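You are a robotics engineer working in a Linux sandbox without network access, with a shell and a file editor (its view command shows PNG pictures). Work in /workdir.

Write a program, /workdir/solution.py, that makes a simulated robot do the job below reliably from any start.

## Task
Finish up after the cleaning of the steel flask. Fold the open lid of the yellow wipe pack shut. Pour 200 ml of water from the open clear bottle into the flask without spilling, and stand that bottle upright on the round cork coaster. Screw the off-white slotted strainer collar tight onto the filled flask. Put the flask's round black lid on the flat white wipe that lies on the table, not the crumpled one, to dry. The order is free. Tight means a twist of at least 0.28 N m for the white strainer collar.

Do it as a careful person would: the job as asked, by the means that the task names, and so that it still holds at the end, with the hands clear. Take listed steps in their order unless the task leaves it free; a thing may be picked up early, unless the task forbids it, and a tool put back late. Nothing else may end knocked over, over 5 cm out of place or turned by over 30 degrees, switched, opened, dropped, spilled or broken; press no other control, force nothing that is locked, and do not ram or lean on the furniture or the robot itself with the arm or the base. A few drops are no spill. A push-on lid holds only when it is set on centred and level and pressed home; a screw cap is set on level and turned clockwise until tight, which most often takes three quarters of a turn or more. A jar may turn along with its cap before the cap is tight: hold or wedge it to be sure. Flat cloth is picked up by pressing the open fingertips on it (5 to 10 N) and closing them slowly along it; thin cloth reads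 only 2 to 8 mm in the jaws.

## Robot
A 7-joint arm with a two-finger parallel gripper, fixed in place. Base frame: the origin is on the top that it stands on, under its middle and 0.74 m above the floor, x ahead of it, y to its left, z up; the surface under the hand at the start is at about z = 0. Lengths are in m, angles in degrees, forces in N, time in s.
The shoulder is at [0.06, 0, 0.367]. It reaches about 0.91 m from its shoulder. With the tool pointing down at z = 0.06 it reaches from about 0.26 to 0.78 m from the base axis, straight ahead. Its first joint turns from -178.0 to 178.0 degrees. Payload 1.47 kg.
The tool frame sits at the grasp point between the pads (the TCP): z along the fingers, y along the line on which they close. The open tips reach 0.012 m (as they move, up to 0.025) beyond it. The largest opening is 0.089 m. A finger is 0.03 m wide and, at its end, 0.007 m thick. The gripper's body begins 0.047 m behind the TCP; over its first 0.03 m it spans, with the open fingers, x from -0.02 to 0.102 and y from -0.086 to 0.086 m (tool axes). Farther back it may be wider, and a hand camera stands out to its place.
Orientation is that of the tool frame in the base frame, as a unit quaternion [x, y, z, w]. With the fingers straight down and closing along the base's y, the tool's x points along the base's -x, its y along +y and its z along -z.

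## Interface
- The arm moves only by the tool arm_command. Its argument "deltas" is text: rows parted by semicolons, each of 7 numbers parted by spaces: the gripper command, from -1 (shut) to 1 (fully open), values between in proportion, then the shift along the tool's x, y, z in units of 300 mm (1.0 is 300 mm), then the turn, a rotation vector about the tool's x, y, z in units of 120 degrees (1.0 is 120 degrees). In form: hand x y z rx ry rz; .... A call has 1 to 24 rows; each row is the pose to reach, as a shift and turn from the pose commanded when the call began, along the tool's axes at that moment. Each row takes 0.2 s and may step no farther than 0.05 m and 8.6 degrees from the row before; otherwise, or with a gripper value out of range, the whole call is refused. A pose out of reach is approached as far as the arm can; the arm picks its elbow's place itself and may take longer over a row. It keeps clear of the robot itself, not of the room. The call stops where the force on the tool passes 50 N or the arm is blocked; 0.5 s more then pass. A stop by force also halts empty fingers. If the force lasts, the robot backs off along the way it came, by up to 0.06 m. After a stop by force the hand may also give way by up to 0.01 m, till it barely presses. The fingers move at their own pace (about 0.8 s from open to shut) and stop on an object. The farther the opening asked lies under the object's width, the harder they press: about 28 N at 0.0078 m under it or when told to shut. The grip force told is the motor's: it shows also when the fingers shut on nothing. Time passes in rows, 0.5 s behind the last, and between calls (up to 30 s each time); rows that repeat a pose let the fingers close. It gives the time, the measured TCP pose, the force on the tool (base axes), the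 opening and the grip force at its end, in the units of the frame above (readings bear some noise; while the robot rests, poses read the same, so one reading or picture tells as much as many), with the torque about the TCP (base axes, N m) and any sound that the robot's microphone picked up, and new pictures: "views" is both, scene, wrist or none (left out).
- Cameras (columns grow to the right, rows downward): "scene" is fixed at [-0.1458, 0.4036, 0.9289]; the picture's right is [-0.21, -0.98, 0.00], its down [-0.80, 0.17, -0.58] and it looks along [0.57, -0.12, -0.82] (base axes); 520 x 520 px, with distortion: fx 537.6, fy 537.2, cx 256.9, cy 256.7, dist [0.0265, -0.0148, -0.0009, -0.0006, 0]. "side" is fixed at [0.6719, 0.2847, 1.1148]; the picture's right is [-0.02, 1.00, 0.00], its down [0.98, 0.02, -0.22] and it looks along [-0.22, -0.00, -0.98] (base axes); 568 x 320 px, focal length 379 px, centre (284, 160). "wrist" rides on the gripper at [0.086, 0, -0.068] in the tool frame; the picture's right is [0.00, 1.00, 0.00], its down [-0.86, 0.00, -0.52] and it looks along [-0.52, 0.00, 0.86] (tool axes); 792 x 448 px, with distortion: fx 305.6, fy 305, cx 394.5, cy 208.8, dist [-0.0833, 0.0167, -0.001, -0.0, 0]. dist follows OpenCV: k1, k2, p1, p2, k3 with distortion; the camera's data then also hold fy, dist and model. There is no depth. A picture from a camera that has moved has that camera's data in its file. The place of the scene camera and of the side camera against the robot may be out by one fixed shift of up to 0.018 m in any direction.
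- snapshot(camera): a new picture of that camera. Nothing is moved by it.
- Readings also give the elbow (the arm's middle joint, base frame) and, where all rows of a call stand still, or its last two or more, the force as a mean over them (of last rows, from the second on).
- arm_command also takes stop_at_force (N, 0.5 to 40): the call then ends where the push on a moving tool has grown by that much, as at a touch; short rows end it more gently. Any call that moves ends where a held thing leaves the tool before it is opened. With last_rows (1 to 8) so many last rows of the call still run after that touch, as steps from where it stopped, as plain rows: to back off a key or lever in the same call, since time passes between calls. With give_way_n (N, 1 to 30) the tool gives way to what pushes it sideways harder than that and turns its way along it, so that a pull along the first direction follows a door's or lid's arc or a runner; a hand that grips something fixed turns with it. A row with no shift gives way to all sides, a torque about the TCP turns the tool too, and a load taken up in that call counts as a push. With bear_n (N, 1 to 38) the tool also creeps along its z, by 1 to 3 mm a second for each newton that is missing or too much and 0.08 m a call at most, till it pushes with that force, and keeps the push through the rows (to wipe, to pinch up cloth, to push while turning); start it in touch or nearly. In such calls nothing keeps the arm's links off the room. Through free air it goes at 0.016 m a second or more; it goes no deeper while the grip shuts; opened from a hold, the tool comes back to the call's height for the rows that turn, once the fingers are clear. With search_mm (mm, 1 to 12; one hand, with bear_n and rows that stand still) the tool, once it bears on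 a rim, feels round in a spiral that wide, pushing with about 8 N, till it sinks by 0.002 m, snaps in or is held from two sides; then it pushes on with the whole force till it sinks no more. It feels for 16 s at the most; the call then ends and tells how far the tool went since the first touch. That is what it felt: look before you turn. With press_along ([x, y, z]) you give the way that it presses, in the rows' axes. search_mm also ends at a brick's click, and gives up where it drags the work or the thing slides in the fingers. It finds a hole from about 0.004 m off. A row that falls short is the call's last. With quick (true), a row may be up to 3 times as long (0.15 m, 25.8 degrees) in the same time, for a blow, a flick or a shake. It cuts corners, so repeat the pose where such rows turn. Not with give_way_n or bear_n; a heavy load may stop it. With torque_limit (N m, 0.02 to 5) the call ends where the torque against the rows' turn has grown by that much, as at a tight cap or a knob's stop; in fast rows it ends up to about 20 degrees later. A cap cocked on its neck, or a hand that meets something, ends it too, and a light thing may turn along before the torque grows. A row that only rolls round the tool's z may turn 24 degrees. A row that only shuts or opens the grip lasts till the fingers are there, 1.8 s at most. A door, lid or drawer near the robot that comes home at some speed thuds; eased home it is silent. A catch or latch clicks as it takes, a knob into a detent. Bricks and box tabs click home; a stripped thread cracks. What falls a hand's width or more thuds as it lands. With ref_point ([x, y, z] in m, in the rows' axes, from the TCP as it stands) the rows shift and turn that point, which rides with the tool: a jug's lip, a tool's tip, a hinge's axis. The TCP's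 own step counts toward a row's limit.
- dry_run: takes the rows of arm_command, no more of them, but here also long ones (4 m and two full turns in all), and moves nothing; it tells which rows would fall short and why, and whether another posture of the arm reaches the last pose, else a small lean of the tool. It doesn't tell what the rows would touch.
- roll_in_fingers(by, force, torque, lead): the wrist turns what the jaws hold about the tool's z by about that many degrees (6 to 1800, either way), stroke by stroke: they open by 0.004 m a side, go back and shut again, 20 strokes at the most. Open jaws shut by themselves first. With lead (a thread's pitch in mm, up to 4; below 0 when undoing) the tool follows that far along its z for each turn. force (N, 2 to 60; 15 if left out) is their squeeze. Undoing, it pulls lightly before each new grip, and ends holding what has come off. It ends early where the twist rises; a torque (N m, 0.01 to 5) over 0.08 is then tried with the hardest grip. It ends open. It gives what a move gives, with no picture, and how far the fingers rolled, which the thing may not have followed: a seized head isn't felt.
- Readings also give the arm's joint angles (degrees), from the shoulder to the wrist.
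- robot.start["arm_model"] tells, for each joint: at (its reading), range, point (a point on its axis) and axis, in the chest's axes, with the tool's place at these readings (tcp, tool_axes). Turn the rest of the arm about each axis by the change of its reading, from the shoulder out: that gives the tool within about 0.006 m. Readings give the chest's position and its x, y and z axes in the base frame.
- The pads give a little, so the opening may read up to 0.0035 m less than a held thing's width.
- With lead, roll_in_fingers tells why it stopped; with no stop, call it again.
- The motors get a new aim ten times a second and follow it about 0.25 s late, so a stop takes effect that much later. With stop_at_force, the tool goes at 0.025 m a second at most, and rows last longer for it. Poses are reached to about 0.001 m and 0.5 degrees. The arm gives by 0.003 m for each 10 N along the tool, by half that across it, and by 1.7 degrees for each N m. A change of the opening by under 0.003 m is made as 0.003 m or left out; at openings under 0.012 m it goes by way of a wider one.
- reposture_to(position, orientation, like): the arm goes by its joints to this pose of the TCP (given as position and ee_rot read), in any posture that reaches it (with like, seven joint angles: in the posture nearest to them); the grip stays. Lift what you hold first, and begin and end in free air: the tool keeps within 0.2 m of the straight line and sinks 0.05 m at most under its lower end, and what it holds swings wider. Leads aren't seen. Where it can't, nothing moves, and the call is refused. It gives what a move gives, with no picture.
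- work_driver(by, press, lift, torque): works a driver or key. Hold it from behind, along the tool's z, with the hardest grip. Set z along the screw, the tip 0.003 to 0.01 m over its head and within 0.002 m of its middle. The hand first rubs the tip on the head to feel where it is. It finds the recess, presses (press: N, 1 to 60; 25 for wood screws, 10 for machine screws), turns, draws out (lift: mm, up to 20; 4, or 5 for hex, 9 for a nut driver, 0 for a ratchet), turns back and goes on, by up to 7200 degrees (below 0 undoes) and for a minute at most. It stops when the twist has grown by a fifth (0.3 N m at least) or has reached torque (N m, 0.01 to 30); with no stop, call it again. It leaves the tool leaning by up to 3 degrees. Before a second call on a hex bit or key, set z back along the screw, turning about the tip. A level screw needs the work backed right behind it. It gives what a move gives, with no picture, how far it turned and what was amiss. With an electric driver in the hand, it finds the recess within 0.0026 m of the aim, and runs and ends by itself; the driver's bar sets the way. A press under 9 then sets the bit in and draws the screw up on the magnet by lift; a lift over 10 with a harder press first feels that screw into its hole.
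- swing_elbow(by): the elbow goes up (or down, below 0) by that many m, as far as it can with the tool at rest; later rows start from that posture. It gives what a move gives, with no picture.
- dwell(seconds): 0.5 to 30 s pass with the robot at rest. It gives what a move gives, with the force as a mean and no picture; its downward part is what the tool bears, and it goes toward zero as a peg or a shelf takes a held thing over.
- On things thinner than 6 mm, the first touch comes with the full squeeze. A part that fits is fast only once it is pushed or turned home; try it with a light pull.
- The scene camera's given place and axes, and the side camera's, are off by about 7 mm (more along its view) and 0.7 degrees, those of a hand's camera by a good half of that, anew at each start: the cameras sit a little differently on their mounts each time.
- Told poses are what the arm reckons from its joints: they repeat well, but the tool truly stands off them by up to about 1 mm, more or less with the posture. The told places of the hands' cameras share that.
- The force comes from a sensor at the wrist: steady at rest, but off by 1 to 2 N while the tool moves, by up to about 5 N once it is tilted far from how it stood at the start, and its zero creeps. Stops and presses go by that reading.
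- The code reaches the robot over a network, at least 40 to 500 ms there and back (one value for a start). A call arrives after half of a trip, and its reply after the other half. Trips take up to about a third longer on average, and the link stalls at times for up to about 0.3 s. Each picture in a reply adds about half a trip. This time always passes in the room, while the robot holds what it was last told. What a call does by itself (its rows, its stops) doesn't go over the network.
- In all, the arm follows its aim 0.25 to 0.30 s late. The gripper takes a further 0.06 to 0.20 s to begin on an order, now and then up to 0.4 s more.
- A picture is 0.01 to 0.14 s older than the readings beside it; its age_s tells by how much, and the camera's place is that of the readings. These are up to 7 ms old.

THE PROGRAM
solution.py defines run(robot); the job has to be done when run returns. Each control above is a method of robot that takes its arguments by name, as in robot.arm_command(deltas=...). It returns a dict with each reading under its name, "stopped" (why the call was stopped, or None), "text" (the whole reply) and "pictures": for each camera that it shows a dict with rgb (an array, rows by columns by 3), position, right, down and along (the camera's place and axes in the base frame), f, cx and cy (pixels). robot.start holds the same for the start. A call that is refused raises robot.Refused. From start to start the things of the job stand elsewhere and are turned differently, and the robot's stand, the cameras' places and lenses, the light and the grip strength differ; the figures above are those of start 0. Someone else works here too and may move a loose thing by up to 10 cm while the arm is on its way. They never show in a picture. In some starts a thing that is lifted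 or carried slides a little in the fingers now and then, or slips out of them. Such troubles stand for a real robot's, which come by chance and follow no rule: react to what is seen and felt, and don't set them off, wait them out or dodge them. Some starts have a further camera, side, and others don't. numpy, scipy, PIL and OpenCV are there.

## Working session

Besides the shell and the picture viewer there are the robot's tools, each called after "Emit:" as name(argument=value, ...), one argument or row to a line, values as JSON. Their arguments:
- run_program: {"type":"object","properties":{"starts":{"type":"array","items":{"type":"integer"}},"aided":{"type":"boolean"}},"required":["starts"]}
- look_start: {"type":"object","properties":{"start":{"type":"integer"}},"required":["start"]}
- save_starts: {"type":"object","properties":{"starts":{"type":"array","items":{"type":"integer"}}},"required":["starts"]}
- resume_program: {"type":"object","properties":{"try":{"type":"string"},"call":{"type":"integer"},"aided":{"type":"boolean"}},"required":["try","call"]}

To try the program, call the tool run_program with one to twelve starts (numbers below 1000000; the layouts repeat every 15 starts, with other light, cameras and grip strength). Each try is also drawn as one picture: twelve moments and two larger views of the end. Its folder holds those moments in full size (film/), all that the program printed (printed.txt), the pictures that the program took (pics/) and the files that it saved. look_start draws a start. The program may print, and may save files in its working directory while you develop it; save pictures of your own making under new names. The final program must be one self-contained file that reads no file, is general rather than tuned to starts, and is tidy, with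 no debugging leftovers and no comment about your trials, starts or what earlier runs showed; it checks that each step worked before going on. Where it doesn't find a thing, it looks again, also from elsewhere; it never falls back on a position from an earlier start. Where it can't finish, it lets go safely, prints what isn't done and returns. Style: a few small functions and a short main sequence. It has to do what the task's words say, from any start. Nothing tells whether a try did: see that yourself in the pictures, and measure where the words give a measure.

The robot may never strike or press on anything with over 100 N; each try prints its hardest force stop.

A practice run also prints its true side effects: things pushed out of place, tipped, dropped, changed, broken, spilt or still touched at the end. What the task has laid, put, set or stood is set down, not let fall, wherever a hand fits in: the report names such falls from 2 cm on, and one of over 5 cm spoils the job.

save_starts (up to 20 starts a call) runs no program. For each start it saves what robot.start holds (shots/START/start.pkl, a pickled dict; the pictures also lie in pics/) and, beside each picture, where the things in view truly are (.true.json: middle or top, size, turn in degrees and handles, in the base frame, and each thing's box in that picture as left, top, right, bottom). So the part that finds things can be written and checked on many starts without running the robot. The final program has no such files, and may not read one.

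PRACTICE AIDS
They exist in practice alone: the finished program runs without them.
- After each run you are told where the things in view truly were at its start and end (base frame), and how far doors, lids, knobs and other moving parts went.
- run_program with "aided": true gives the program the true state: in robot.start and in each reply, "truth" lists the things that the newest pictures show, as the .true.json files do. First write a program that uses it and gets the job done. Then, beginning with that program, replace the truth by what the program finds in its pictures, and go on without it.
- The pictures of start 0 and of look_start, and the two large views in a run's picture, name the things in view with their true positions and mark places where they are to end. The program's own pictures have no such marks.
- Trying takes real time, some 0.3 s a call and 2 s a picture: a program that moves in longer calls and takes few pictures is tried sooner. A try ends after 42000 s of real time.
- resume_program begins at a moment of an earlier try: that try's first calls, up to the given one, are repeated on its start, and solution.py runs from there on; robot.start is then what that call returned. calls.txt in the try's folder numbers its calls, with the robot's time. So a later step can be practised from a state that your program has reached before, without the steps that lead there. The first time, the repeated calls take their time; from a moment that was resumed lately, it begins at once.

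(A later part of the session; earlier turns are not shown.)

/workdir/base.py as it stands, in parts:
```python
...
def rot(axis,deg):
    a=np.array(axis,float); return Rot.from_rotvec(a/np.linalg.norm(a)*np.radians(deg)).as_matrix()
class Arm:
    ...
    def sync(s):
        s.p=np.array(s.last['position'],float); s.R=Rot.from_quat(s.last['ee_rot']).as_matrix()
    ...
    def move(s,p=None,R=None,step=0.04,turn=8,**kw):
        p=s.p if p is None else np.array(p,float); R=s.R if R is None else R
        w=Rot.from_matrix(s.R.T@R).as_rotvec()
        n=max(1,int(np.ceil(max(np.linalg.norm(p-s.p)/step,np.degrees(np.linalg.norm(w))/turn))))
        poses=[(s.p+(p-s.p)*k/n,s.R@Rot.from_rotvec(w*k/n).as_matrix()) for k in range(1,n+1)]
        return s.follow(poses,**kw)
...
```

```bash
cd /workdir; ls -R runs/002_start0 | head -60; cat runs/002_start0/calls.txt; head -c 7000 runs/002_start0/printed.txt
```

```text
runs/002_start0:
calls.txt
film
film.png
pics
printed.txt
solution.py

runs/002_start0/film:
00_0s.png
01_6s.png
02_11s.png
03_17s.png
04_23s.png
05_29s.png
06_29s.png
07_34s.png
08_40s.png
09_47s.png
10_54s.png
11_54s.png

runs/002_start0/pics:
000_scene.json
000_scene.png
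000_side.json
000_side.png
000_wrist.json
000_wrist.png
004_wrist.json
004_wrist.png
009_wrist.json
009_wrist.png
014_wrist.json
014_wrist.png
019_wrist.json
019_wrist.png
024_wrist.json
024_wrist.png
029_wrist.json
029_wrist.png
034_wrist.json
034_wrist.png
039_wrist.json
039_wrist.png
1 0.8 s arm_command
2 2.8 s arm_command
3 4.4 s arm_command
4 4.5 s snapshot
5 5.9 s arm_command
6 7.7 s arm_command
7 9.5 s arm_command
8 9.6 s snapshot
9 11.4 s arm_command
10 13.2 s arm_command
11 14.2 s arm_command
12 14.2 s snapshot
13 15.3 s arm_command
14 16.6 s arm_command
15 17.6 s arm_command
16 17.7 s snapshot
17 18.7 s arm_command
18 20.7 s arm_command
19 23.1 s arm_command
20 23.1 s snapshot
21 25.5 s arm_command
22 27.6 s arm_command
23 29.1 s arm_command
24 29.2 s snapshot
25 30.6 s arm_command
26 32.7 s arm_command
27 34.4 s arm_command
28 34.5 s snapshot
29 36.1 s arm_command
30 39.3 s arm_command
31 40.1 s arm_command
32 40.1 s snapshot
33 43.7 s dwell
34 47.2 s dwell
35 50.8 s dwell
36 54.4 s dwell
dict_keys(['stopped', 'text', 't', 'position', 'ee_rot', 'contact_force', 'wrist_torque', 'width', 'finger_force', 'joint angles', 'elbow', 'chest position', 'chest axes', 'truth', 'pictures', 'arm_model'])
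['wipe pack lid', 'water bottle', 'steel flask', 'coaster', 'black flask lid', 'folded wipe', 'blue bottle cap']
stopped stopped in row 6: the force on the tool passed its limit at 65 N (the readings are from after the stop); the commanded pose is now the measured one
t: 4.4
position: [0.5038, 0.2765, 0.1833]
ee_rot: [0.001, 0.974, -0.001, -0.225]
contact_force: [-0.1, 0.3, 0.1]
wrist_torque: [0.01, -0.05, 0.02]
width: 0.0888
finger_force: 0.1
joint angles: [26.3, 38.0, 0.8, 86.4, 11.1, 79.3, -157.3]
elbow: [0.258, 0.099, 0.5658]
joints allow a turn about the tool's z of: [360.0, -20.0]
chest position: [-0.0001, 0.0001, 0.3672]
chest axes: [[1.0, 0.0, 0.0], [0.0, 1.0, 0.0], [0.0, 0.0, 1.0]]
stops so far: 1, the hardest at 65 N
stopped in row 6: the force on the tool passed its limit at 65 N (the readings are from after the stop); the commanded pose is now the measured one
[0.5024 0.275  0.1004]
dict_keys(['stopped', 'text', 'taken', 'truth', 'pictures']) ['wipe pack lid', 'water bottle', 'steel flask', 'coaster', 'black flask lid', 'folded wipe', 'white strainer collar', 'blue bottle cap', 'frosted bottle', 'steel cup', 'fresh wipe', 'wet wipe pack', 'used toothpick', 'crumpled wipe', 'white bottle cap', 'rounded remote control']
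t: 9.5
position: [0.4569, 0.2798, 0.1072]
ee_rot: [0.171, 0.982, -0.012, 0.076]
contact_force: [-0.1, -0.4, -0.3]
wrist_torque: [0.06, 0.0, 0.02]
width: 0.0888
finger_force: 0.0
joint angles: [37.6, 23.3, -1.2, 129.1, -17.2, 23.5, -108.2]
elbow: [0.1908, 0.0991, 0.6149]
joints allow a turn about the tool's z of: [340.0, -100.0]
chest position: [-0.0001, 0.0001, 0.3672]
chest axes: [[1.0, 0.0, 0.0], [0.0, 1.0, 0.0], [0.0, 0.0, 1.0]]
stops so far: 1, the hardest at 65 N
[0.457  0.2797 0.1063]
dict_keys(['stopped', 'text', 'taken', 'truth', 'pictures']) ['wipe pack lid', 'water bottle', 'steel flask', 'coaster', 'black flask lid', 'folded wipe', 'white strainer collar', 'frosted bottle', 'blue bottle cap', 'steel cup', 'fresh wipe', 'wet wipe pack', 'white bottle cap', 'used toothpick', 'crumpled wipe', 'rounded remote control']
t: 14.2
position: [0.5525, 0.1877, 0.2719]
ee_rot: [-0.003, 0.975, 0.002, -0.223]
contact_force: [-0.2, 0.0, 0.5]
wrist_torque: [-0.01, -0.07, 0.0]
width: 0.0888
finger_force: 0.1
joint angles: [19.5, 35.3, -3.2, 75.6, 9.1, 94.0, -165.2]
elbow: [0.2611, 0.0682, 0.5759]
joints allow a turn about the tool's z of: [360.0, -10.0]
chest position: [-0.0001, 0.0001, 0.3672]
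chest axes: [[1.0, 0.0, 0.0], [0.0, 1.0, 0.0], [0.0, 0.0, 1.0]]
stops so far: 1, the hardest at 65 N
[0.5523 0.188  0.2705]
dict_keys(['stopped', 'text', 'taken', 'truth', 'pictures']) ['wipe pack lid', 'water bottle', 'steel flask', 'coaster', 'black flask lid', 'folded wipe', 'blue bottle cap', 'frosted bottle', 'white strainer collar', 'rounded remote control', 'white bottle cap', 'battery cover', 'used toothpick', 'flat remote control', 'steel cup', 'fresh wipe']
t: 17.6
position: [0.6175, 0.15, 0.2617]
ee_rot: [-0.003, 0.975, 0.002, -0.223]
contact_force: [0.3, -0.3, 0.7]
wrist_torque: [0.02, -0.02, -0.01]
width: 0.0888
finger_force: 0.1
joint angles: [10.2, 51.5, 4.9, 50.1, 2.5, 103.6, -166.2]
elbow: [0.3171, 0.0509, 0.5081]
joints allow a turn about the tool's z of: [360.0, -10.0]
chest position: [-0.0001, 0.0001, 0.3672]
chest axes: [[1.0, 0.0, 0.0], [0.0, 1.0, 0.0], [0.0, 0.0, 1.0]]
stops so far: 1, the hardest at 65 N
[0.6515 0.131  0.2604]
dict_keys(['stopped', 'text', 'taken', 'truth', 'pictures']) ['wipe pack lid', 'water bottle', 'steel flask', 'coaster', 'black flask lid', 'folded wipe', 'blue bottle cap', 'frosted bottle', 'flat remote power key', 'flat remote number three key', 'flat remote number six key', 'flat remote number nine key', 'rounded remote control', 'flat remote brighter key', 'white strainer collar', 'battery cover']
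t: 23.1
position: [0.5488, 0.3622, 0.1751]
ee_rot: [-0.122, 0.982, -0.006, -0.142]
contact_force: [-0.2, 0.3, 0.2]
wrist_torque: [-0.04, -0.06, 0.02]
width: 0.0888
finger_force: 0.1
joint angles: [28.1, 50.0, 9.6, 67.2, -0.4, 78.0, -158.7]
elbow: [0.2829, 0.1292, 0.5161]
joints allow a turn about the tool's z of: [360.0, -20.0]
chest position: [-0.0001, 0.0001, 0.3672]
chest axes: [[1.0, 0.0, 0.0], [0.0, 1.0, 0.0], [0.0, 0.0, 1.0]]
stops so far: 1, the hardest at 65 N
[0.5673 0.4884 0.1734]
dict_keys(['stopped', 'text', 'taken', 'truth', 'pictures']) ['wipe pack lid', 'water bottle', 'steel flask', 'coaster', 'black flask lid', 'folded wipe', 'fresh wipe', 'wet wipe pack', 'white strainer collar', 'steel cup', 'blue bottle cap', 'crumpled wipe', 'frosted bottle', 'used toothpick', 'flat remote power key', 'flat remote number three key']
t: 29.1
position: [0.5171, 0.2965, 0.1856]
ee_rot: [-0.5, 0.86, 0.084, 0.064]
contact_force: [-0.2, 0.0, 0.1]
wrist_torque: [-0.02, -0.03, -0.02]
width: 0.0888
finger_force: 0.0
joint angles: [-36.8, 66.7, 82.4, 112.4, -68.0, 62.9, -170.0]
elbow: [0.3089, -0.1211, 0.4769]
joints allow a turn about the tool's z of: [360.0, 0.0]
chest position: [-0.0001, 0.0001, 0.3672]
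chest axes: [[1.0, 0.0, 0.0], [0.0, 1.0, 0.0], [0.0, 0.0, 1.0]]
stops so far: 1, the hardest at 65 N
[0.5446 0.4176 0.1813]
dict_keys(['stopped', 'text', 'taken', 'truth', 'pictures']) ['wipe pack lid', 'water bottle', 'steel flask', 'coaster', 'black flask lid', 'folded wipe', 'white strainer collar', 'blue bottle cap', 'frosted bottle', 'steel cup', 'fresh wipe', 'wet wipe pack', 'used toothpick', 'crumpled wipe', 'white bottle cap', 'rounded remote control']
stopped stopped in row 6: the force on the tool passed its limit at 50 N (the readings are from after the stop); the commanded pose is now the measured one
t: 34.4
position: [0.6436, 0.17, 0.161]
ee_rot: [-0.113, 0.984, -0.007, -0.135]
contact_force: [0.6, -0.5, 2.0]
wrist_torque: [-0.09, -0.03, 0.04]
width: 0.0888
finger_force: 0.2
joint angles: [-17.0, 71.7, 68.3, 63.1, -55.6, 93.6, -153.3]
elbow: [0.3462, -0.037, 0.441]
joints allow a turn about the tool's z of: [350.0, -20.0]
chest position: [-0.0001, 0.0001, 0.3672]
chest axes: [[1.0, 0.0, 0.0], [0.0, 1.0, 0.0], [0.0, 0.0, 1.0]]
stops so far: 2, the hardest at 65 N
stopped in row 6: the force on the tool passed its limit at 50 N (the readings are from after the stop); the commanded pose is now the measured one
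[0.6951 0.3073 0.1058]
dict_keys(['stopped', 'text', 'taken', 'truth', 'pictures']) ['wipe pack lid', 'water bottle', 'steel flask', 'coaster', 'black flask lid', 'folded wipe', 'flat remote power key', 'flat remote number three key', 'blue bottle cap', 'flat remote number six key', 'flat remote number nine key', 'flat remote brighter key', 'used toothpick', 'frosted bottle', 'rounded remote control', 'white strainer collar']
t: 40.1
position: [0.5118, 0.0691, 0.3118]
ee_rot: [-0.442, 0.882, 0.09,
```

View /workdir/runs/002_start0/film.png

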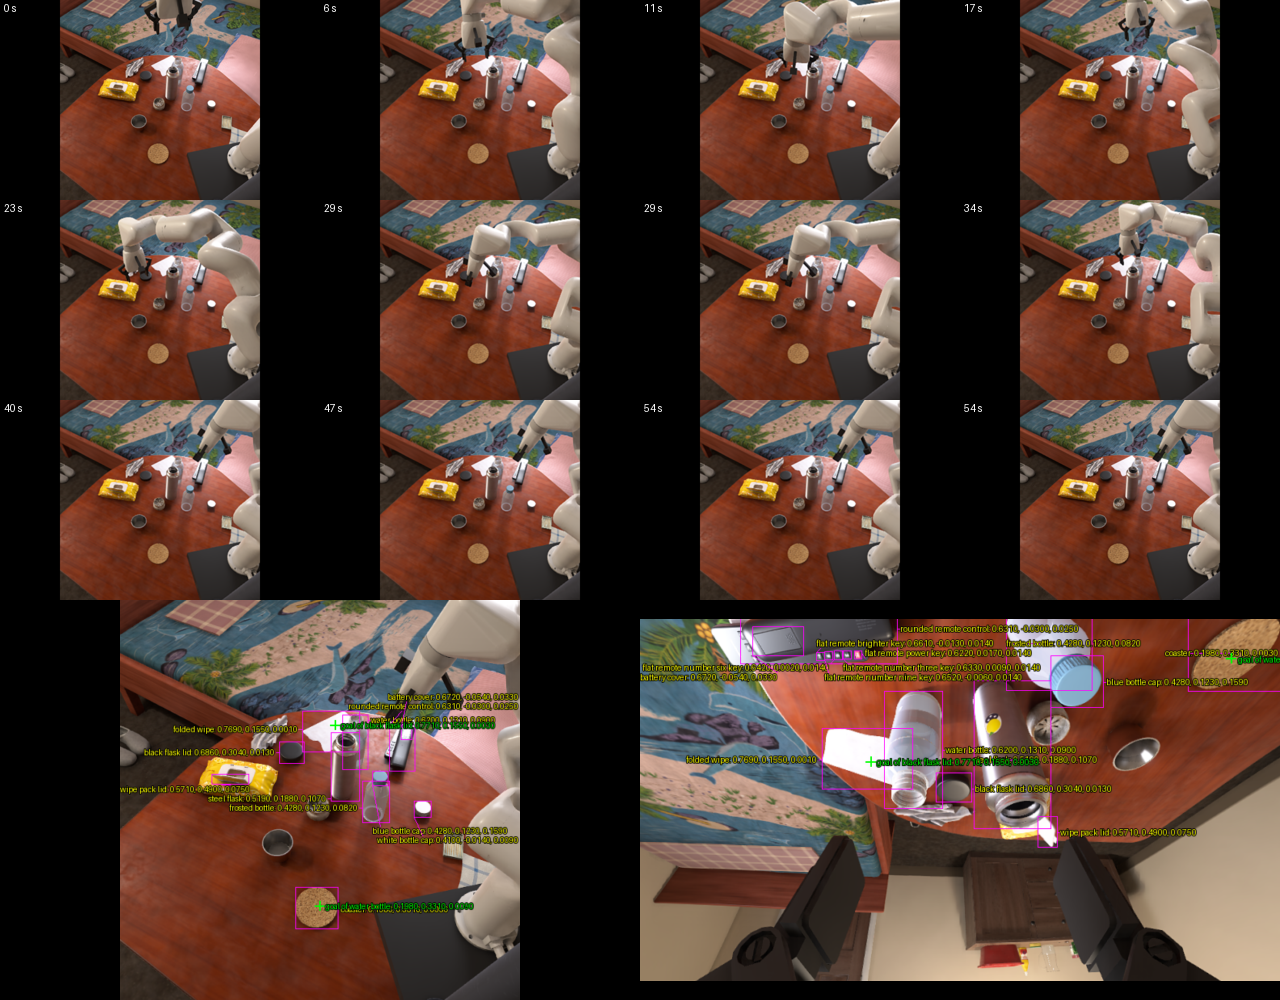

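```bash
cd /workdir && cat > mont.py <<'E'
import sys, numpy as np
from PIL import Image
def mont(files,out,cols=2,scale=1.0):
    ims=[Image.open(f).convert('RGB') if isinstance(f,str) else Image.fromarray(f) for f in files]
    ims=[i.resize((int(i.width*scale),int(i.height*scale)),Image.LANCZOS) for i in ims]
    w=max(i.width for i in ims);h=max(i.height for i in ims)
    M=Image.new('RGB',(w*cols,h*((len(ims)+cols-1)//cols)))
    for k,i in enumerate(ims): M.paste(i,(k%cols*w,k//cols*h))
    M.save(out)
if __name__=='__main__':
    mont(sys.argv[4:],sys.argv[1],int(sys.argv[2]),float(sys.argv[3]))
E
python3 mont.py v/a.png 2 1 runs/002_start0/pics/0{09,14,19,24,29,39}_wrist.png; tail -c 5500 runs/002_start0/printed.txt | head -20
```

```text
, -158.7]
elbow: [0.2829, 0.1292, 0.5161]
joints allow a turn about the tool's z of: [360.0, -20.0]
chest position: [-0.0001, 0.0001, 0.3672]
chest axes: [[1.0, 0.0, 0.0], [0.0, 1.0, 0.0], [0.0, 0.0, 1.0]]
stops so far: 1, the hardest at 65 N
[0.5673 0.4884 0.1734]
dict_keys(['stopped', 'text', 'taken', 'truth', 'pictures']) ['wipe pack lid', 'water bottle', 'steel flask', 'coaster', 'black flask lid', 'folded wipe', 'fresh wipe', 'wet wipe pack', 'white strainer collar', 'steel cup', 'blue bottle cap', 'crumpled wipe', 'frosted bottle', 'used toothpick', 'flat remote power key', 'flat remote number three key']
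t: 29.1
position: [0.5171, 0.2965, 0.1856]
ee_rot: [-0.5, 0.86, 0.084, 0.064]
contact_force: [-0.2, 0.0, 0.1]
wrist_torque: [-0.02, -0.03, -0.02]
width: 0.0888
finger_force: 0.0
joint angles: [-36.8, 66.7, 82.4, 112.4, -68.0, 62.9, -170.0]
elbow: [0.3089, -0.1211, 0.4769]
joints allow a turn about the tool's z of: [360.0, 0.0]
chest position: [-0.0001, 0.0001, 0.3672]
chest axes: [[1.0, 0.0, 0.0], [0.0, 1.0, 0.0], [0.0, 0.0, 1.0]]
```

View /workdir/v/a.png

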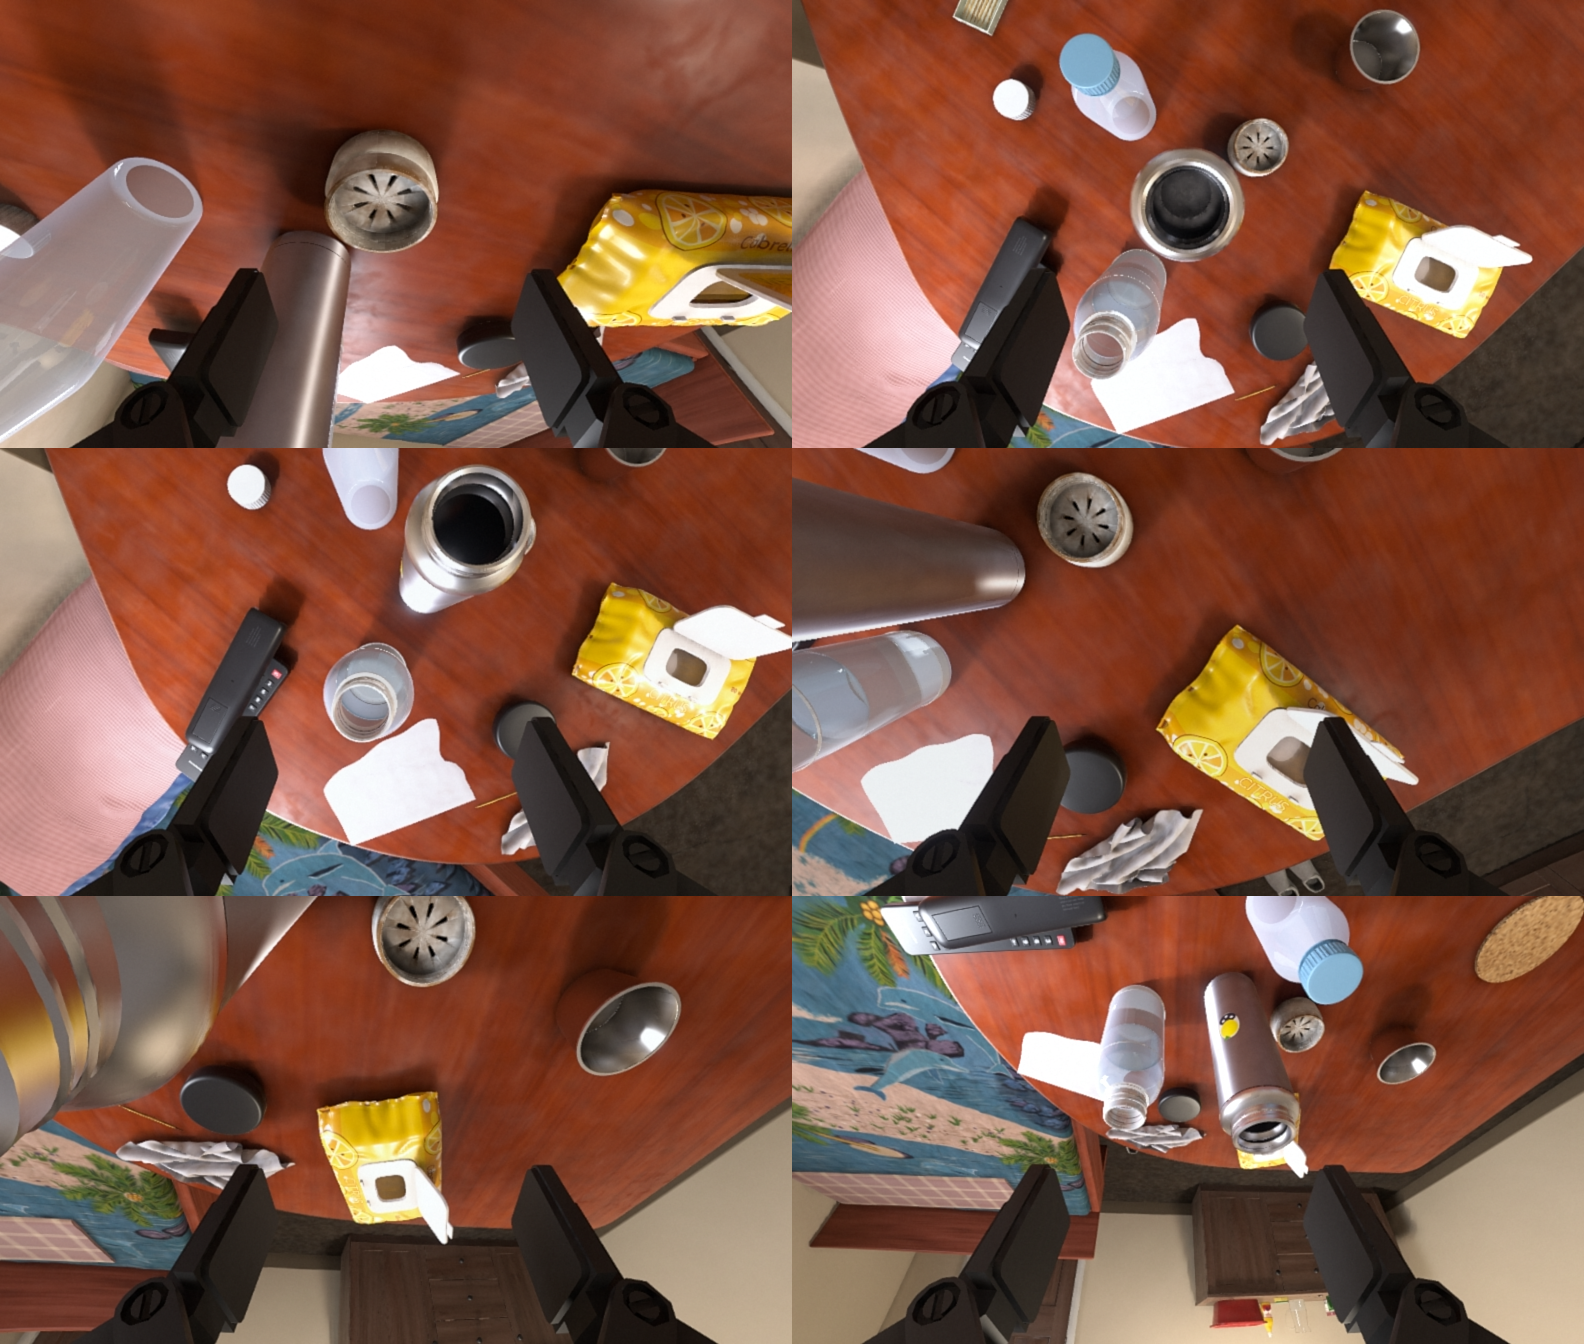

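```bash
cd /workdir
cat > kin.py <<'E'
import numpy as np
from scipy.spatial.transform import Rotation as Rot
class Kin:
    def __init__(s,start):
        m=start['arm_model']; o=np.array(start['chest position'])
        s.at=np.radians(m['at']); s.lim=np.radians(m['range']); s.point=np.array(m['point'])+o
        s.axis=np.array(m['axis']); s.axis/=np.linalg.norm(s.axis,axis=1)[:,None]
        s.tcp=np.array(m['tcp'])+o; s.tool=Rot.from_matrix(np.array(m['tool_axes']).T).as_matrix()
    def fk(s,q):
        n=len(q); R=np.tile(np.eye(3),(n,1,1)); t=np.zeros((n,3)); P=[];A=[]
        for j in range(7):
            a=R@s.axis[j]; p=R@s.point[j]+t; P.append(p);A.append(a)
            Rj=Rot.from_rotvec(a*(q[:,j]-s.at[j])[:,None]).as_matrix()
            R=Rj@R; t=np.einsum('nij,nj->ni',Rj,t-p)+p
        return R@s.tcp+t,R@s.tool,np.stack(P,1),np.stack(A,1)
    def ik(s,p,R,q=None,iters=60):
        n=len(p)
        if q is None:
            q=np.tile(np.radians([0,10,0,90,0,60,0.]),(n,1)); q[:,0]=np.arctan2(p[:,1],p[:,0]-0.06)
        q=q.copy()
        for i in range(iters):
            pp,RR,P,A=s.fk(q)
            e=np.hstack([p-pp,0.3*Rot.from_matrix(R@RR.transpose(0,2,1)).as_rotvec()])
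            J=np.concatenate([np.cross(A,pp[:,None]-P),0.3*A],2).transpose(0,2,1)
            Ji=J.transpose(0,2,1)@np.linalg.inv(J@J.transpose(0,2,1)+3e-4*np.eye(6))
            pull=np.zeros_like(q); pull[:,2]=-0.2*q[:,2]*(i<iters-10)
            dq=np.einsum('nij,nj->ni',Ji,e-np.einsum('nij,nj->ni',J,pull))+pull
            dq*=np.minimum(1,0.4/np.maximum(np.abs(dq).max(1),1e-9))[:,None]
            q=np.clip(q+dq,s.lim[:,0],s.lim[:,1])
        return q,np.linalg.norm(e,axis=1)
E
cat >> base.py <<'E'
def tool(heading,pitch,roll=0):
    """fingers point along heading, pitch degrees below level; camera on top"""
    level=np.array([[0,0,1.],[0,-1,0],[1,0,0]])
    return rot([0,0,1],heading)@rot([0,1,0],pitch)@level@rot([0,0,1],roll)
def brief(r,tag=''):
    print(tag,'t',r['t'],'p',r['position'],'F',r.get('mean force',r['contact_force']),'T',r['wrist_torque'],'w',r['width'],'ff',r['finger_force'],'q',r['joint angles'],'elb',r['elbow'],{k:v for k,v in r.items() if k not in ('t','position','mean force','contact_force','wrist_torque','width','finger_force','joint angles','elbow','text','truth','pictures','ee_rot','chest position','chest axes','stops so far',"joints allow a turn about the tool's z of") and v is not None})
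E
cat > solution.py <<'E'
import sys; sys.path.insert(0,'/workdir')
from base import *
from kin import Kin
import json
def run(robot):
    a=Arm(robot); K=Kin(robot.start); T={}
    def repost(p,R,q=None):
        if q is None: q,e=K.ik(np.array([p]),R[None]); q=np.degrees(q[0]); print('want',q.round(1),e.round(4))
        a.last=robot.reposture_to(position=[float(v) for v in p],orientation=[float(v) for v in Rot.from_matrix(R).as_quat()],like=[float(v) for v in q]); a.sync(); brief(a.last,'repost')
    def mv(p,R):
        q,e=K.ik(np.array([p]),R[None]); print('mine',np.degrees(q[0]).round(1),e.round(4))
        brief(a.move(p,R),'move'); a.sync()
    def snap(c='wrist'):
        r=robot.snapshot(camera=c)
        for t in r['truth']: T[t['name']]=t
    repost([0.45,0.2,0.4],tool(27,59)); snap(); snap('scene')
    mv([0.45,0.2,0.4],tool(27,59))
    mv([0.5,0.35,0.33],tool(40,59)); snap()
    mv([0.6,0.1,0.33],tool(10,59)); snap()
    mv([0.3,0.3,0.33],tool(50,59)); snap()
    mv([0.5,0.2,0.4],tool(25,30))
    mv([0.5,0.2,0.4],tool(70,30))
    mv([0.5,0.2,0.4],tool(100,30))
    mv([0.5,0.2,0.4],tool(25,30))
    mv([0.5,0.2,0.4],tool(-30,30))
    mv([0.5,0.2,0.4],tool(25,30))
    mv([0.5,0.2,0.4],rot([np.cos(.44),np.sin(.44),0],90)@tool(25,30))
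    mv([0.5,0.2,0.4],tool(25,30))
    mv([0.5,0.2,0.4],tool(25,5))
    mv([0.5,0.2,0.4],tool(25,90))
    mv([0.5,0.2,0.4],tool(125,90))
    mv([0.5,0.2,0.4],tool(25,90))
    q=np.array(a.last['joint angles']); q2=np.radians(q+[-30,0,40,0,0,0,0])[None]
    q2,e=K.ik(a.p[None],a.R[None],q2,iters=10); print('want',np.degrees(q2).round(1),e)
    repost(a.p,a.R,np.degrees(q2[0]))
    mv(a.p,a.R); mv(a.p+[0,0,-0.05],a.R); mv(a.p+[0,0,0.05],a.R)
    print(robot.dry_run(deltas='1 0 0 -0.3 0 0 0; 1 2 0 0 0 0 0'))
    for t in T.values():
        t.pop('box',None)
        if 'key' not in t['name']: print(json.dumps(t))
E
```

```text
(no output)
```

Emit:
run_program(
  starts=[0],
  aided=true,
)

```text
start 0: the program ran to its end; ended at 51 s after 27 calls; force stops 0; side effects: none; picture: runs/003_start0/film.png
truly, at the start (base frame, m): wipe pack lid middle [0.571, 0.49, 0.075], turned to 115.0 degrees (shut 0.0, open 150.0); water bottle middle [0.62, 0.131, 0.09], turned 135.0 degrees; steel flask middle [0.519, 0.188, 0.107], turned -4.0 degrees; coaster middle [0.198, 0.331, 0.003], turned 127.0 degrees; black flask lid middle [0.686, 0.304, 0.013], turned 135.0 degrees; folded wipe middle [0.769, 0.155, 0.001], its own corners [[0.769, 0.065, 0.0], [0.677, 0.202, 0.0], [0.734, 0.228, 0.0], [0.77, 0.072, 0.001]], 63% lying open; blue bottle cap middle [0.428, 0.123, 0.159], turned 135.0 degrees
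truly, at the end (base frame, m): wipe pack lid middle [0.571, 0.49, 0.075], turned to 115.0 degrees (shut 0.0, open 150.0); water bottle middle [0.62, 0.131, 0.09], turned 135.0 degrees; steel flask middle [0.519, 0.188, 0.107], turned -4.0 degrees; coaster middle [0.198, 0.331, 0.003], turned 127.0 degrees; black flask lid middle [0.686, 0.304, 0.013], turned 135.0 degrees; folded wipe middle [0.769, 0.155, 0.001], its own corners [[0.769, 0.065, 0.0], [0.677, 0.202, 0.0], [0.734, 0.228, 0.0], [0.77, 0.072, 0.001]], 63% lying open; blue bottle cap middle [0.428, 0.123, 0.159], turned 135.0 degrees; frosted bottle middle [0.428, 0.123, 0.082], turned 135.0 degrees; white strainer collar middle [0.467, 0.269, 0.019], turned 135.0 degrees; flat remote power key middle [0.622, 0.017, 0.014], slid to -0.0 (shut 0.0, open 0.001); steel cup middle [0.363, 0.394, 0.026], turned 135.0 degrees
truly, parts that move: wipe pack lid turns from 0 (shut) to 150 (open) degrees: 115 at the start, 115 to 115 on the way, 115 at the end; flat remote power key slides from 0 (shut) to 1 (open) mm: -0 at the start, -0 to -0 on the way, -0 at the end; flat remote number three key slides from 0 (shut) to 1 (open) mm: -0 at the start, -0 to -0 on the way, -0 at the end; flat remote brighter key slides from 0 (shut) to 1 (open) mm: -0 at the start, -0 to -0 on the way, -0 at the end; flat remote channel up key slides from 0 (shut) to 1 (open) mm: -0 at the start, -0 to -0 on the way, -0 at the end; flat remote number six key slides from 0 (shut) to 1 (open) mm: -0 at the start, -0 to -0 on the way, -0 at the end; flat remote number nine key slides from 0 (shut) to 1 (open) mm: -0 at the start, -0 to -0 on the way, -0 at the end
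 "black flask lid", "centre": [0.686, 0.304, 0.013], "size": [0.073, 0.073, 0.025], "yaw": 135.0, "tilt": 0, "foot_top_z": [0.0, 0.025]}
{"name": "folded wipe", "centre": [0.769, 0.155, 0.001], "corners": [[0.769, 0.065, 0.0], [0.847, 0.098, 0.0], [0.781, 0.254, 0.0], [0.677, 0.202, 0.0]], "top_z": 0.001, "own_corners": [[0.769, 0.065, 0.0], [0.677, 0.202, 0.0], [0.734, 0.228, 0.0], [0.77, 0.072, 0.001]], "lies_open": 0.63}
{"name": "blue bottle cap", "centre": [0.428, 0.123, 0.159], "size": [0.036, 0.036, 0.016], "yaw": 135.0, "tilt": 0, "foot_top_z": [0.151, 0.167]}
{"name": "frosted bottle", "centre": [0.428, 0.123, 0.082], "size": [0.06, 0.06, 0.163], "yaw": 135.0, "tilt": 0, "foot_top_z": [0.0, 0.163]}
{"name": "white strainer collar", "centre": [0.467, 0.269, 0.019], "size": [0.064, 0.062, 0.037], "yaw": 135.0, "tilt": 0, "foot_top_z": [0.0, 0.037]}
{"name": "steel cup", "centre": [0.363, 0.394, 0.026], "size": [0.074, 0.072, 0.052], "yaw": 135.0, "tilt": 0, "foot_top_z": [0.0, 0.052]}
{"name": "white bottle cap", "centre": [0.41, -0.014, 0.009], "size": [0.043, 0.043, 0.017], "yaw": 135.0, "tilt": 0, "foot_top_z": [0.0, 0.017]}
{"name": "fresh wipe", "centre": [0.611, 0.473, 0.024], "corners": [[0.55, 0.423, 0.023], [0.611, 0.397, 0.023], [0.666, 0.526, 0.023], [0.604, 0.552, 0.023]], "top_z": 0.024, "own_corners": [[0.611, 0.397, 0.023], [0.666, 0.526, 0.023], [0.631, 0.54, 0.024], [0.576, 0.412, 0.024]], "lies_open": 0.42}
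{"name": "wet wipe pack", "centre": [0.608, 0.474, 0.026], "size": [0.216, 0.118, 0.051], "yaw": 67.0, "tilt": 0, "foot_top_z": [0.0, 0.051]}
{"name": "crumpled wipe", "centre": [0.782, 0.362, 0.008], "corners": [[0.807, 0.299, 0.009], [0.854, 0.291, 0.008], [0.806, 0.411, 0.01], [0.709, 0.424, 0.0]], "top_z": 0.023, "own_corners": [[0.846, 0.331, 0.005], [0.806, 0.411, 0.01], [0.712, 0.401, 0.009], [0.831, 0.292, 0.003]], "lies_open": 0.51}
{"name": "used toothpick", "centre": [0.781, 0.283, 0.001], "size": [0.065, 0.002, 0.002], "yaw": 111.0, "tilt": 0, "foot_top_z": [0.0, 0.002]}
{"name": "rounded remote control", "centre": [0.631, -0.03, 0.025], "size": [0.174, 0.047, 0.019], "yaw": 150.0, "tilt": 180, "foot_top_z": [0.015, 0.034]}
{"name": "battery cover", "centre": [0.672, -0.054, 0.033], "size": [0.048, 0.024, 0.002], "yaw": 150.0, "tilt": 180, "foot_top_z": [0.032, 0.034]}
{"name": "flat remote control", "centre": [0.677, -0.043, 0.007], "size": [0.188, 0.049, 0.014], "yaw": 143.0, "tilt": 0, "foot_top_z": [0.0, 0.014]}
```

```bash
cd /workdir && cat $(ls -d runs/* | tail -1)/printed.txt | cut -c1-900
```

```text
want [ 27.2 -29.1   0.  144.4  -0.2  33.7   0.3] [0.]
repost t 3.6 p [0.4502, 0.2001, 0.3999] F [0.2, -0.2, 0.0] T [0.02, 0.04, 0.01] w 0.0888 ff 0.0 q [26.6, -29.0, 0.4, 144.3, 0.7, 33.9, -0.5] elb [-0.0259, -0.043, 0.6491] {}
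mine [ 27.2 -29.1   0.  144.4  -0.2  33.7   0.3] [0.]
move t 4.6 p [0.45, 0.2002, 0.3997] F [0.0, -0.1, 0.1] T [0.01, 0.01, 0.0] w 0.0888 ff 0.0 q [26.4, -29.2, 0.7, 144.6, 0.3, 33.4, -0.3] elb [-0.027, -0.0431, 0.648] {}
mine [ 38.4   0.7   0.  128.7   2.4  19.7  -3.6] [0.]
move t 7.0 p [0.5002, 0.3492, 0.33] F [-0.1, -0.1, -0.1] T [0.02, -0.01, -0.01] w 0.0888 ff 0.1 q [32.2, 0.6, 6.2, 128.6, 1.4, 19.9, -2.6] elb [0.104, 0.0337, 0.6588] {}
mine [ 10.5  -1.7   0.  131.4  -0.8  19.3   1.2] [0.]
move t 9.9 p [0.5997, 0.101, 0.329] F [0.1, -0.3, -0.1] T [0.04, 0.01, 0.02] w 0.0888 ff 0.1 q [17.1, -1.5, -6.5, 131.2, -0.3, 19.6, 0.9] elb [0.1039, 0.0069, 0.661] {}
mine [ 5.140e+01 -3.690e+01  1.000e-01  1.615e+02 -1.800e+00  2.440e+01
  2.900e+00] [0.]
move t 13.2 p [0.3007, 0.2995, 0.3283] F [0.2, 0.3, 0.1] T [-0.05, 0.02, -0.01] w 0.0888 ff 0.0 q [45.1, -37.0, 7.4, 161.6, 7.3, 24.3, -3.6] elb [-0.04, -0.0912, 0.6321] {}
mine [ 26.2 -20.9  -2.2 158.8  -1.2 -17.9   0. ] [0.]
move t 15.9 p [0.4993, 0.2006, 0.3993] F [0.2, 0.0, -0.2] T [0.0, 0.01, 0.0] w 0.0888 ff 0.0 q [29.8, -21.1, -3.8, 158.8, 5.1, -17.7, -5.4] elb [0.0131, -0.0311, 0.659] {}
mine [   7.2  -14.8   -0.5  137.2   74.5   53.3 -110. ] [0.]
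move t 17.8 p [0.4999, 0.1997, 0.4001] F [-0.4, -0.5, -0.3] T [0.05, -0.04, -0.05] w 0.0888 ff 0.1 q [91.8, -63.4, -74.6, 143.0, -26.4, 21.8, -40.9] elb [0.1188, -0.2539, 0.511] {}
mine [-3.000e-01  3.900e+00 -1.000e-01  1.153e+02  5.890e+01  8.390e+01
 -1.203e+02] [0.]
move t 20.0 p [0.501, 0.2, 0.4008] F [-0.2, 0.1, 0.1] T [-0.04, -0.02, -0.07] w 0.0888 ff 0.0 q [108.8, -76.6, -77.4, 118.8, -21.2, 59.3, -63.5] elb [0.1999, -0.2509, 0.4462] {}
mine [ 26.2 -20.9  -2.2 158.8  -1.2 -17.9   0. ] [0.]
move t 23.4 p [0.5, 0.1993, 0.4011] F [0.0, -0.2, -0.3] T [0.02, -0.02, 0.01] w 0.0888 ff 0.1 q [25.6, -21.3, -1.6, 158.6, -1.1, -17.1, -0.2] elb [0.0091, -0.0261, 0.659] {}
mine [ 45.4  -9.8   0.3 131.7 -69.6  63.4 113.3] [0.]
move t 26.5 p [0.4995, 0.2005, 0.3994] F [0.2, -0.2, -0.2] T [0.01, 0.0, 0.03] w 0.0888 ff 0.1 q [51.3, 17.8, 3.3, 108.7, 111.2, -69.2, -58.6] elb [0.1451, 0.111, 0.6299] {}
mine [ 26.2 -20.9  -2.2 158.8  -1.2 -17.9   0. ] [0.]
move t 28.5 p [0.5002, 0.1999, 0.3995] F [0.6, -0.1, 0.0] T [0.04, 0.06, 0.05] w 0.0888 ff 0.0 q [53.4, -21.2, -16.3, 155.1, 44.5, -20.6, -41.1] elb [0.0371, -0.056, 0.658] {}
mine [  5.1 -14.7  -0.2 152.3 121.3  64.4 -54.8] [0.]
move t 31.6 p [0.4998, 0.2002, 0.3999] F [0.0, -0.1, 0.1] T [-0.04, 0.02, -0.01] w 0.0888 ff 0.0 q [100.4, -92.7, -76.5, 158.5, 28.5, -25.3, -17.9] elb [0.163, -0.2789, 0.366] {}
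mine [ 26.2 -20.9  -2.2 158.8  -1.2 -17.9   0. ] [0.]
move t 34.6 p [0.5001, 0.1998, 0.4011] F [0.0, -0.2, 0.1] T [0.0, 0.02, 0.01] w 0.0888 ff 0.1 q [54.0, -21.4, -16.7, 154.9, 45.4, -20.7, -42.5] elb [0.037, -0.058, 0.658] {}
mine [ 23.7   3.1  -0.  162.   -1.4 -70.2   0.3] [0.]
move t 36.8 p [0.5002, 0.1999, 0.3988] F [0.2, -0.3, -0.3] T [0.01, -0.03, 0.05] w 0.0888 ff 0.1 q [78.0, 6.3, -55.7, 161.9, -3.2, -70.9, 6.0] elb [0.1149, 0.051, 0.6549] {}
mine [ 24.4   0.8   0.  104.1  -0.   75.2  -0.6] [0.]
move t 40.1 p [0.5001, 0.1996, 0.4001] F [-0.2, 0.2, 0.2] T [-0.04, -0.04, 0.01] w 0.0888 ff 0.1 q [-10.2, 1.2, 35.0, 103.7, -0.7, 75.6, 0.4] elb [0.114, 0.021, 0.6591] {}
mine [  24.4    0.8    0.   104.1   -0.    75.2 -100.6] [0.]
move t 43.3 p [0.4998, 0.2007, 0.4001] F [-0.2, -0.1, 0.1] T [0.02, -0.03, 0.0] w 0.0888 ff 0.1 q [-9.2, 0.4, 33.8, 104.6, -0.2, 74.5, -100.7] elb [0.1099, 0.022, 0.66] {}
mine [ 24.4   0.8   0.  104.1  -0.   75.2  -0.6] [0.]
move t 46.5 p [0.4998, 0.1989, 0.4002] F [-0.1, -0.2, 0.0] T [0.02, -0.01, 0.0] w 0.0888 ff 0.0 q [-7.1, 0.9, 31.6, 103.9, -0.3, 75.4, -0.3] elb [0.1119, 0.021, 0.6591] {}
want [[-42.3   1.8  67.5 104.1  -1.6  75.3   0.6]] [7.93009233e-11]
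repost t 47.9 p [0.5, 0.1983, 0.3998] F [0.0, -0.3, 0.1] T [0.04, -0.01, 0.01] w 0.0888 ff 0.1 q [-31.0, 1.4, 55.8, 104.0, -1.1, 75.4, 0.0] elb [0.1139, 0.018, 0.6591] {}
mine [ 24.2   0.8   0.  104.    0.   75.4  -0.9] [0.]
move t 48.6 p [0.4999, 0.1987, 0.3999] F [-0.03, -0.15, -0.06] T [-0.01, 0.0, 0.01] w 0.0888 ff 0.1 q [-30.8, 1.4, 55.7, 104.0, -1.0, 75.4, 0.0] elb [0.1139, 0.018, 0.6591] {}
mine [ 24.2   1.8   0.  111.    0.2  67.4  -0.9] [0.]
move t 49.6 p [0.4996, 0.1991, 0.3496] F [0.2, -0.1, 0.4] T [0.01, 0.03, 0.0] w 0.0888 ff 0.2 q [-29.8, 3.1, 55.2, 111.0, -2.6, 67.4, 1.2] elb [0.1207, 0.0151, 0.6579] {}
mine [ 24.3   0.8   0.  104.1   0.2  75.4  -0.8] [0.]
move t 50.7 p [0.4999, 0.198, 0.4001] F [0.2, -0.1, -0.1] T [0.01, 0.03, 0.01] w 0.0888 ff 0.1 q [-29.7, 1.1, 54.3, 104.1, -0.8, 75.3, -0.2] elb [0.1132, 0.019, 0.659] {}
{'stopped': None, 'text': 'would fall short: row 2 (row 2: the arm is stretched; short by 0.466 m and 0.0 degrees; no clear posture reaches the last pose from here)', 'would fall short': 'row 2 (row 2: the arm is stretched; short by 0.466 m and 0.0 degrees; no clear posture reaches the last pose from here)', 'truth': [{'name': 'wipe pack lid', 'centre': [0.571, 0.49, 0.075], 'handles': [[0.557, 0.495, 0.104]], 'moves': 'turns', 'axis': [-0.39, -0.92, 0.0], 'pivot': [0.582, 0.485, 0.049], 'now': 115.0, 'shut_open': [0.0, 150.0]}, {'name': 'water bottle', 'centre': [0.62, 0.131, 0.09], 'size': [0.069, 0.067, 0.179], 'yaw': 135.0, 'tilt': 0, 'foot_top_z': [0.0, 0.179]}, {'name': 'steel flask', 'centre': [0.519, 0.188, 0.107], 'size': [0.064, 0.064, 0.213], 'yaw': -4.0, 'tilt': 0, 'foot_top_z': [0.0, 0.213]}, {'name': 'coaster', 'centre': [0.198, 0.331, 0.003], 'size': [0.1, 0.1, 0.006], 'ya
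{"name": "wipe pack lid", "centre": [0.571, 0.49, 0.075], "handles": [[0.557, 0.495, 0.104]], "moves": "turns", "axis": [-0.39, -0.92, 0.0], "pivot": [0.582, 0.485, 0.049], "now": 115.0, "shut_open": [0.0, 150.0]}
{"name": "water bottle", "centre": [0.62, 0.131, 0.09], "size": [0.069, 0.067, 0.179], "yaw": 135.0, "tilt": 0, "foot_top_z": [0.0, 0.179]}
{"name": "steel flask", "centre": [0.519, 0.188, 0.107], "size": [0.064, 0.064, 0.213], "yaw": -4.0, "tilt": 0, "foot_top_z": [0.0, 0.213]}
{"name": "coaster", "centre": [0.198, 0.331, 0.003], "size": [0.1, 0.1, 0.006], "yaw": 127.0, "tilt": 0, "foot_top_z": [0.0, 0.006]}
{"name": "black flask lid", "centre": [0.686, 0.304, 0.013], "size": [0.073, 0.073, 0.025], "yaw": 135.0, "tilt": 0, "foot_top_z": [0.0, 0.025]}
{"name": "folded wipe", "centre": [0.769, 0.155, 0.001], "corners": [[0.769, 0.065, 0.0], [0.847, 0.098, 0.0], [0.781, 0.254, 0.0], [0.677, 0.202, 0.0]], "top_z": 0.001, "own_corners": [[0.769, 0.065, 0.0], [0.677, 0.202, 0.0], [0.734, 0.228, 0.0], [0.77, 0.072, 0.001]], "lies_open": 0.63}
{"name": "blue bottle cap", "centre": [0.428, 0.123, 0.159], "size": [0.036, 0.036, 0.016], "yaw": 135.0, "tilt": 0, "foot_top_z": [0.151, 0.167]}
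{"name": "frosted bottle", "centre": [0.428, 0.123, 0.082], "size": [0.06, 0.06, 0.163], "yaw": 135.0, "tilt": 0, "foot_top_z": [0.0, 0.163]}
{"name": "white strainer collar", "centre": [0.467, 0.269, 0.019], "size": [0.064, 0.062, 0.037], "yaw": 135.0, "tilt": 0, "foot_top_z": [0.0, 0.037]}
{"name": "steel cup", "centre": [0.363, 0.394, 0.026], "size": [0.074, 0.072, 0.052], "yaw": 135.0, "tilt": 0, "foot_top_z": [0.0, 0.052]}
{"name": "white bottle cap", "centre": [0.41, -0.014, 0.009], "size": [0.043, 0.043, 0.017], "yaw": 135.0, "tilt": 0, "foot_top_z": [0.0, 0.017]}
{"name": "fresh wipe", "centre": [0.611, 0.473, 0.024], "corners": [[0.55, 0.423, 0.023], [0.611, 0.397, 0.023], [0.666, 0.526, 0.023], [0.604, 0.552, 0.023]], "top_z": 0.024, "own_corners": [[0.611, 0.397, 0.023], [0.666, 0.526, 0.023], [0.631, 0.54, 0.024], [0.576, 0.412, 0.024]], "lies_open": 0.42}
{"name": "wet wipe pack", "centre": [0.608, 0.474, 0.026], "size": [0.216, 0.118, 0.051], "yaw": 67.0, "tilt": 0, "foot_top_z": [0.0, 0.051]}
{"name": "crumpled wipe", "centre": [0.782, 0.362, 0.008], "corners": [[0.807, 0.299, 0.009], [0.854, 0.291, 0.008], [0.806, 0.411, 0.01], [0.709, 0.424, 0.0]], "top_z": 0.023, "own_corners": [[0.846, 0.331, 0.005], [0.806, 0.411, 0.01], [0.712, 0.401, 0.009], [0.831, 0.292, 0.003]], "lies_open": 0.51}
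{"name": "used toothpick", "centre": [0.781, 0.283, 0.001], "size": [0.065, 0.002, 0.002], "yaw": 111.0, "tilt": 0, "foot_top_z": [0.0, 0.002]}
{"name": "rounded remote control", "centre": [0.631, -0.03, 0.025], "size": [0.174, 0.047, 0.019], "yaw": 150.0, "tilt": 180, "foot_top_z": [0.015, 0.034]}
{"name": "battery cover", "centre": [0.672, -0.054, 0.033], "size": [0.048, 0.024, 0.002], "yaw": 150.0, "tilt": 180, "foot_top_z": [0.032, 0.034]}
{"name": "flat remote control", "centre": [0.677, -0.043, 0.007], "size": [0.188, 0.049, 0.014], "yaw": 143.0, "tilt": 0, "foot_top_z": [0.0, 0.014]}
```

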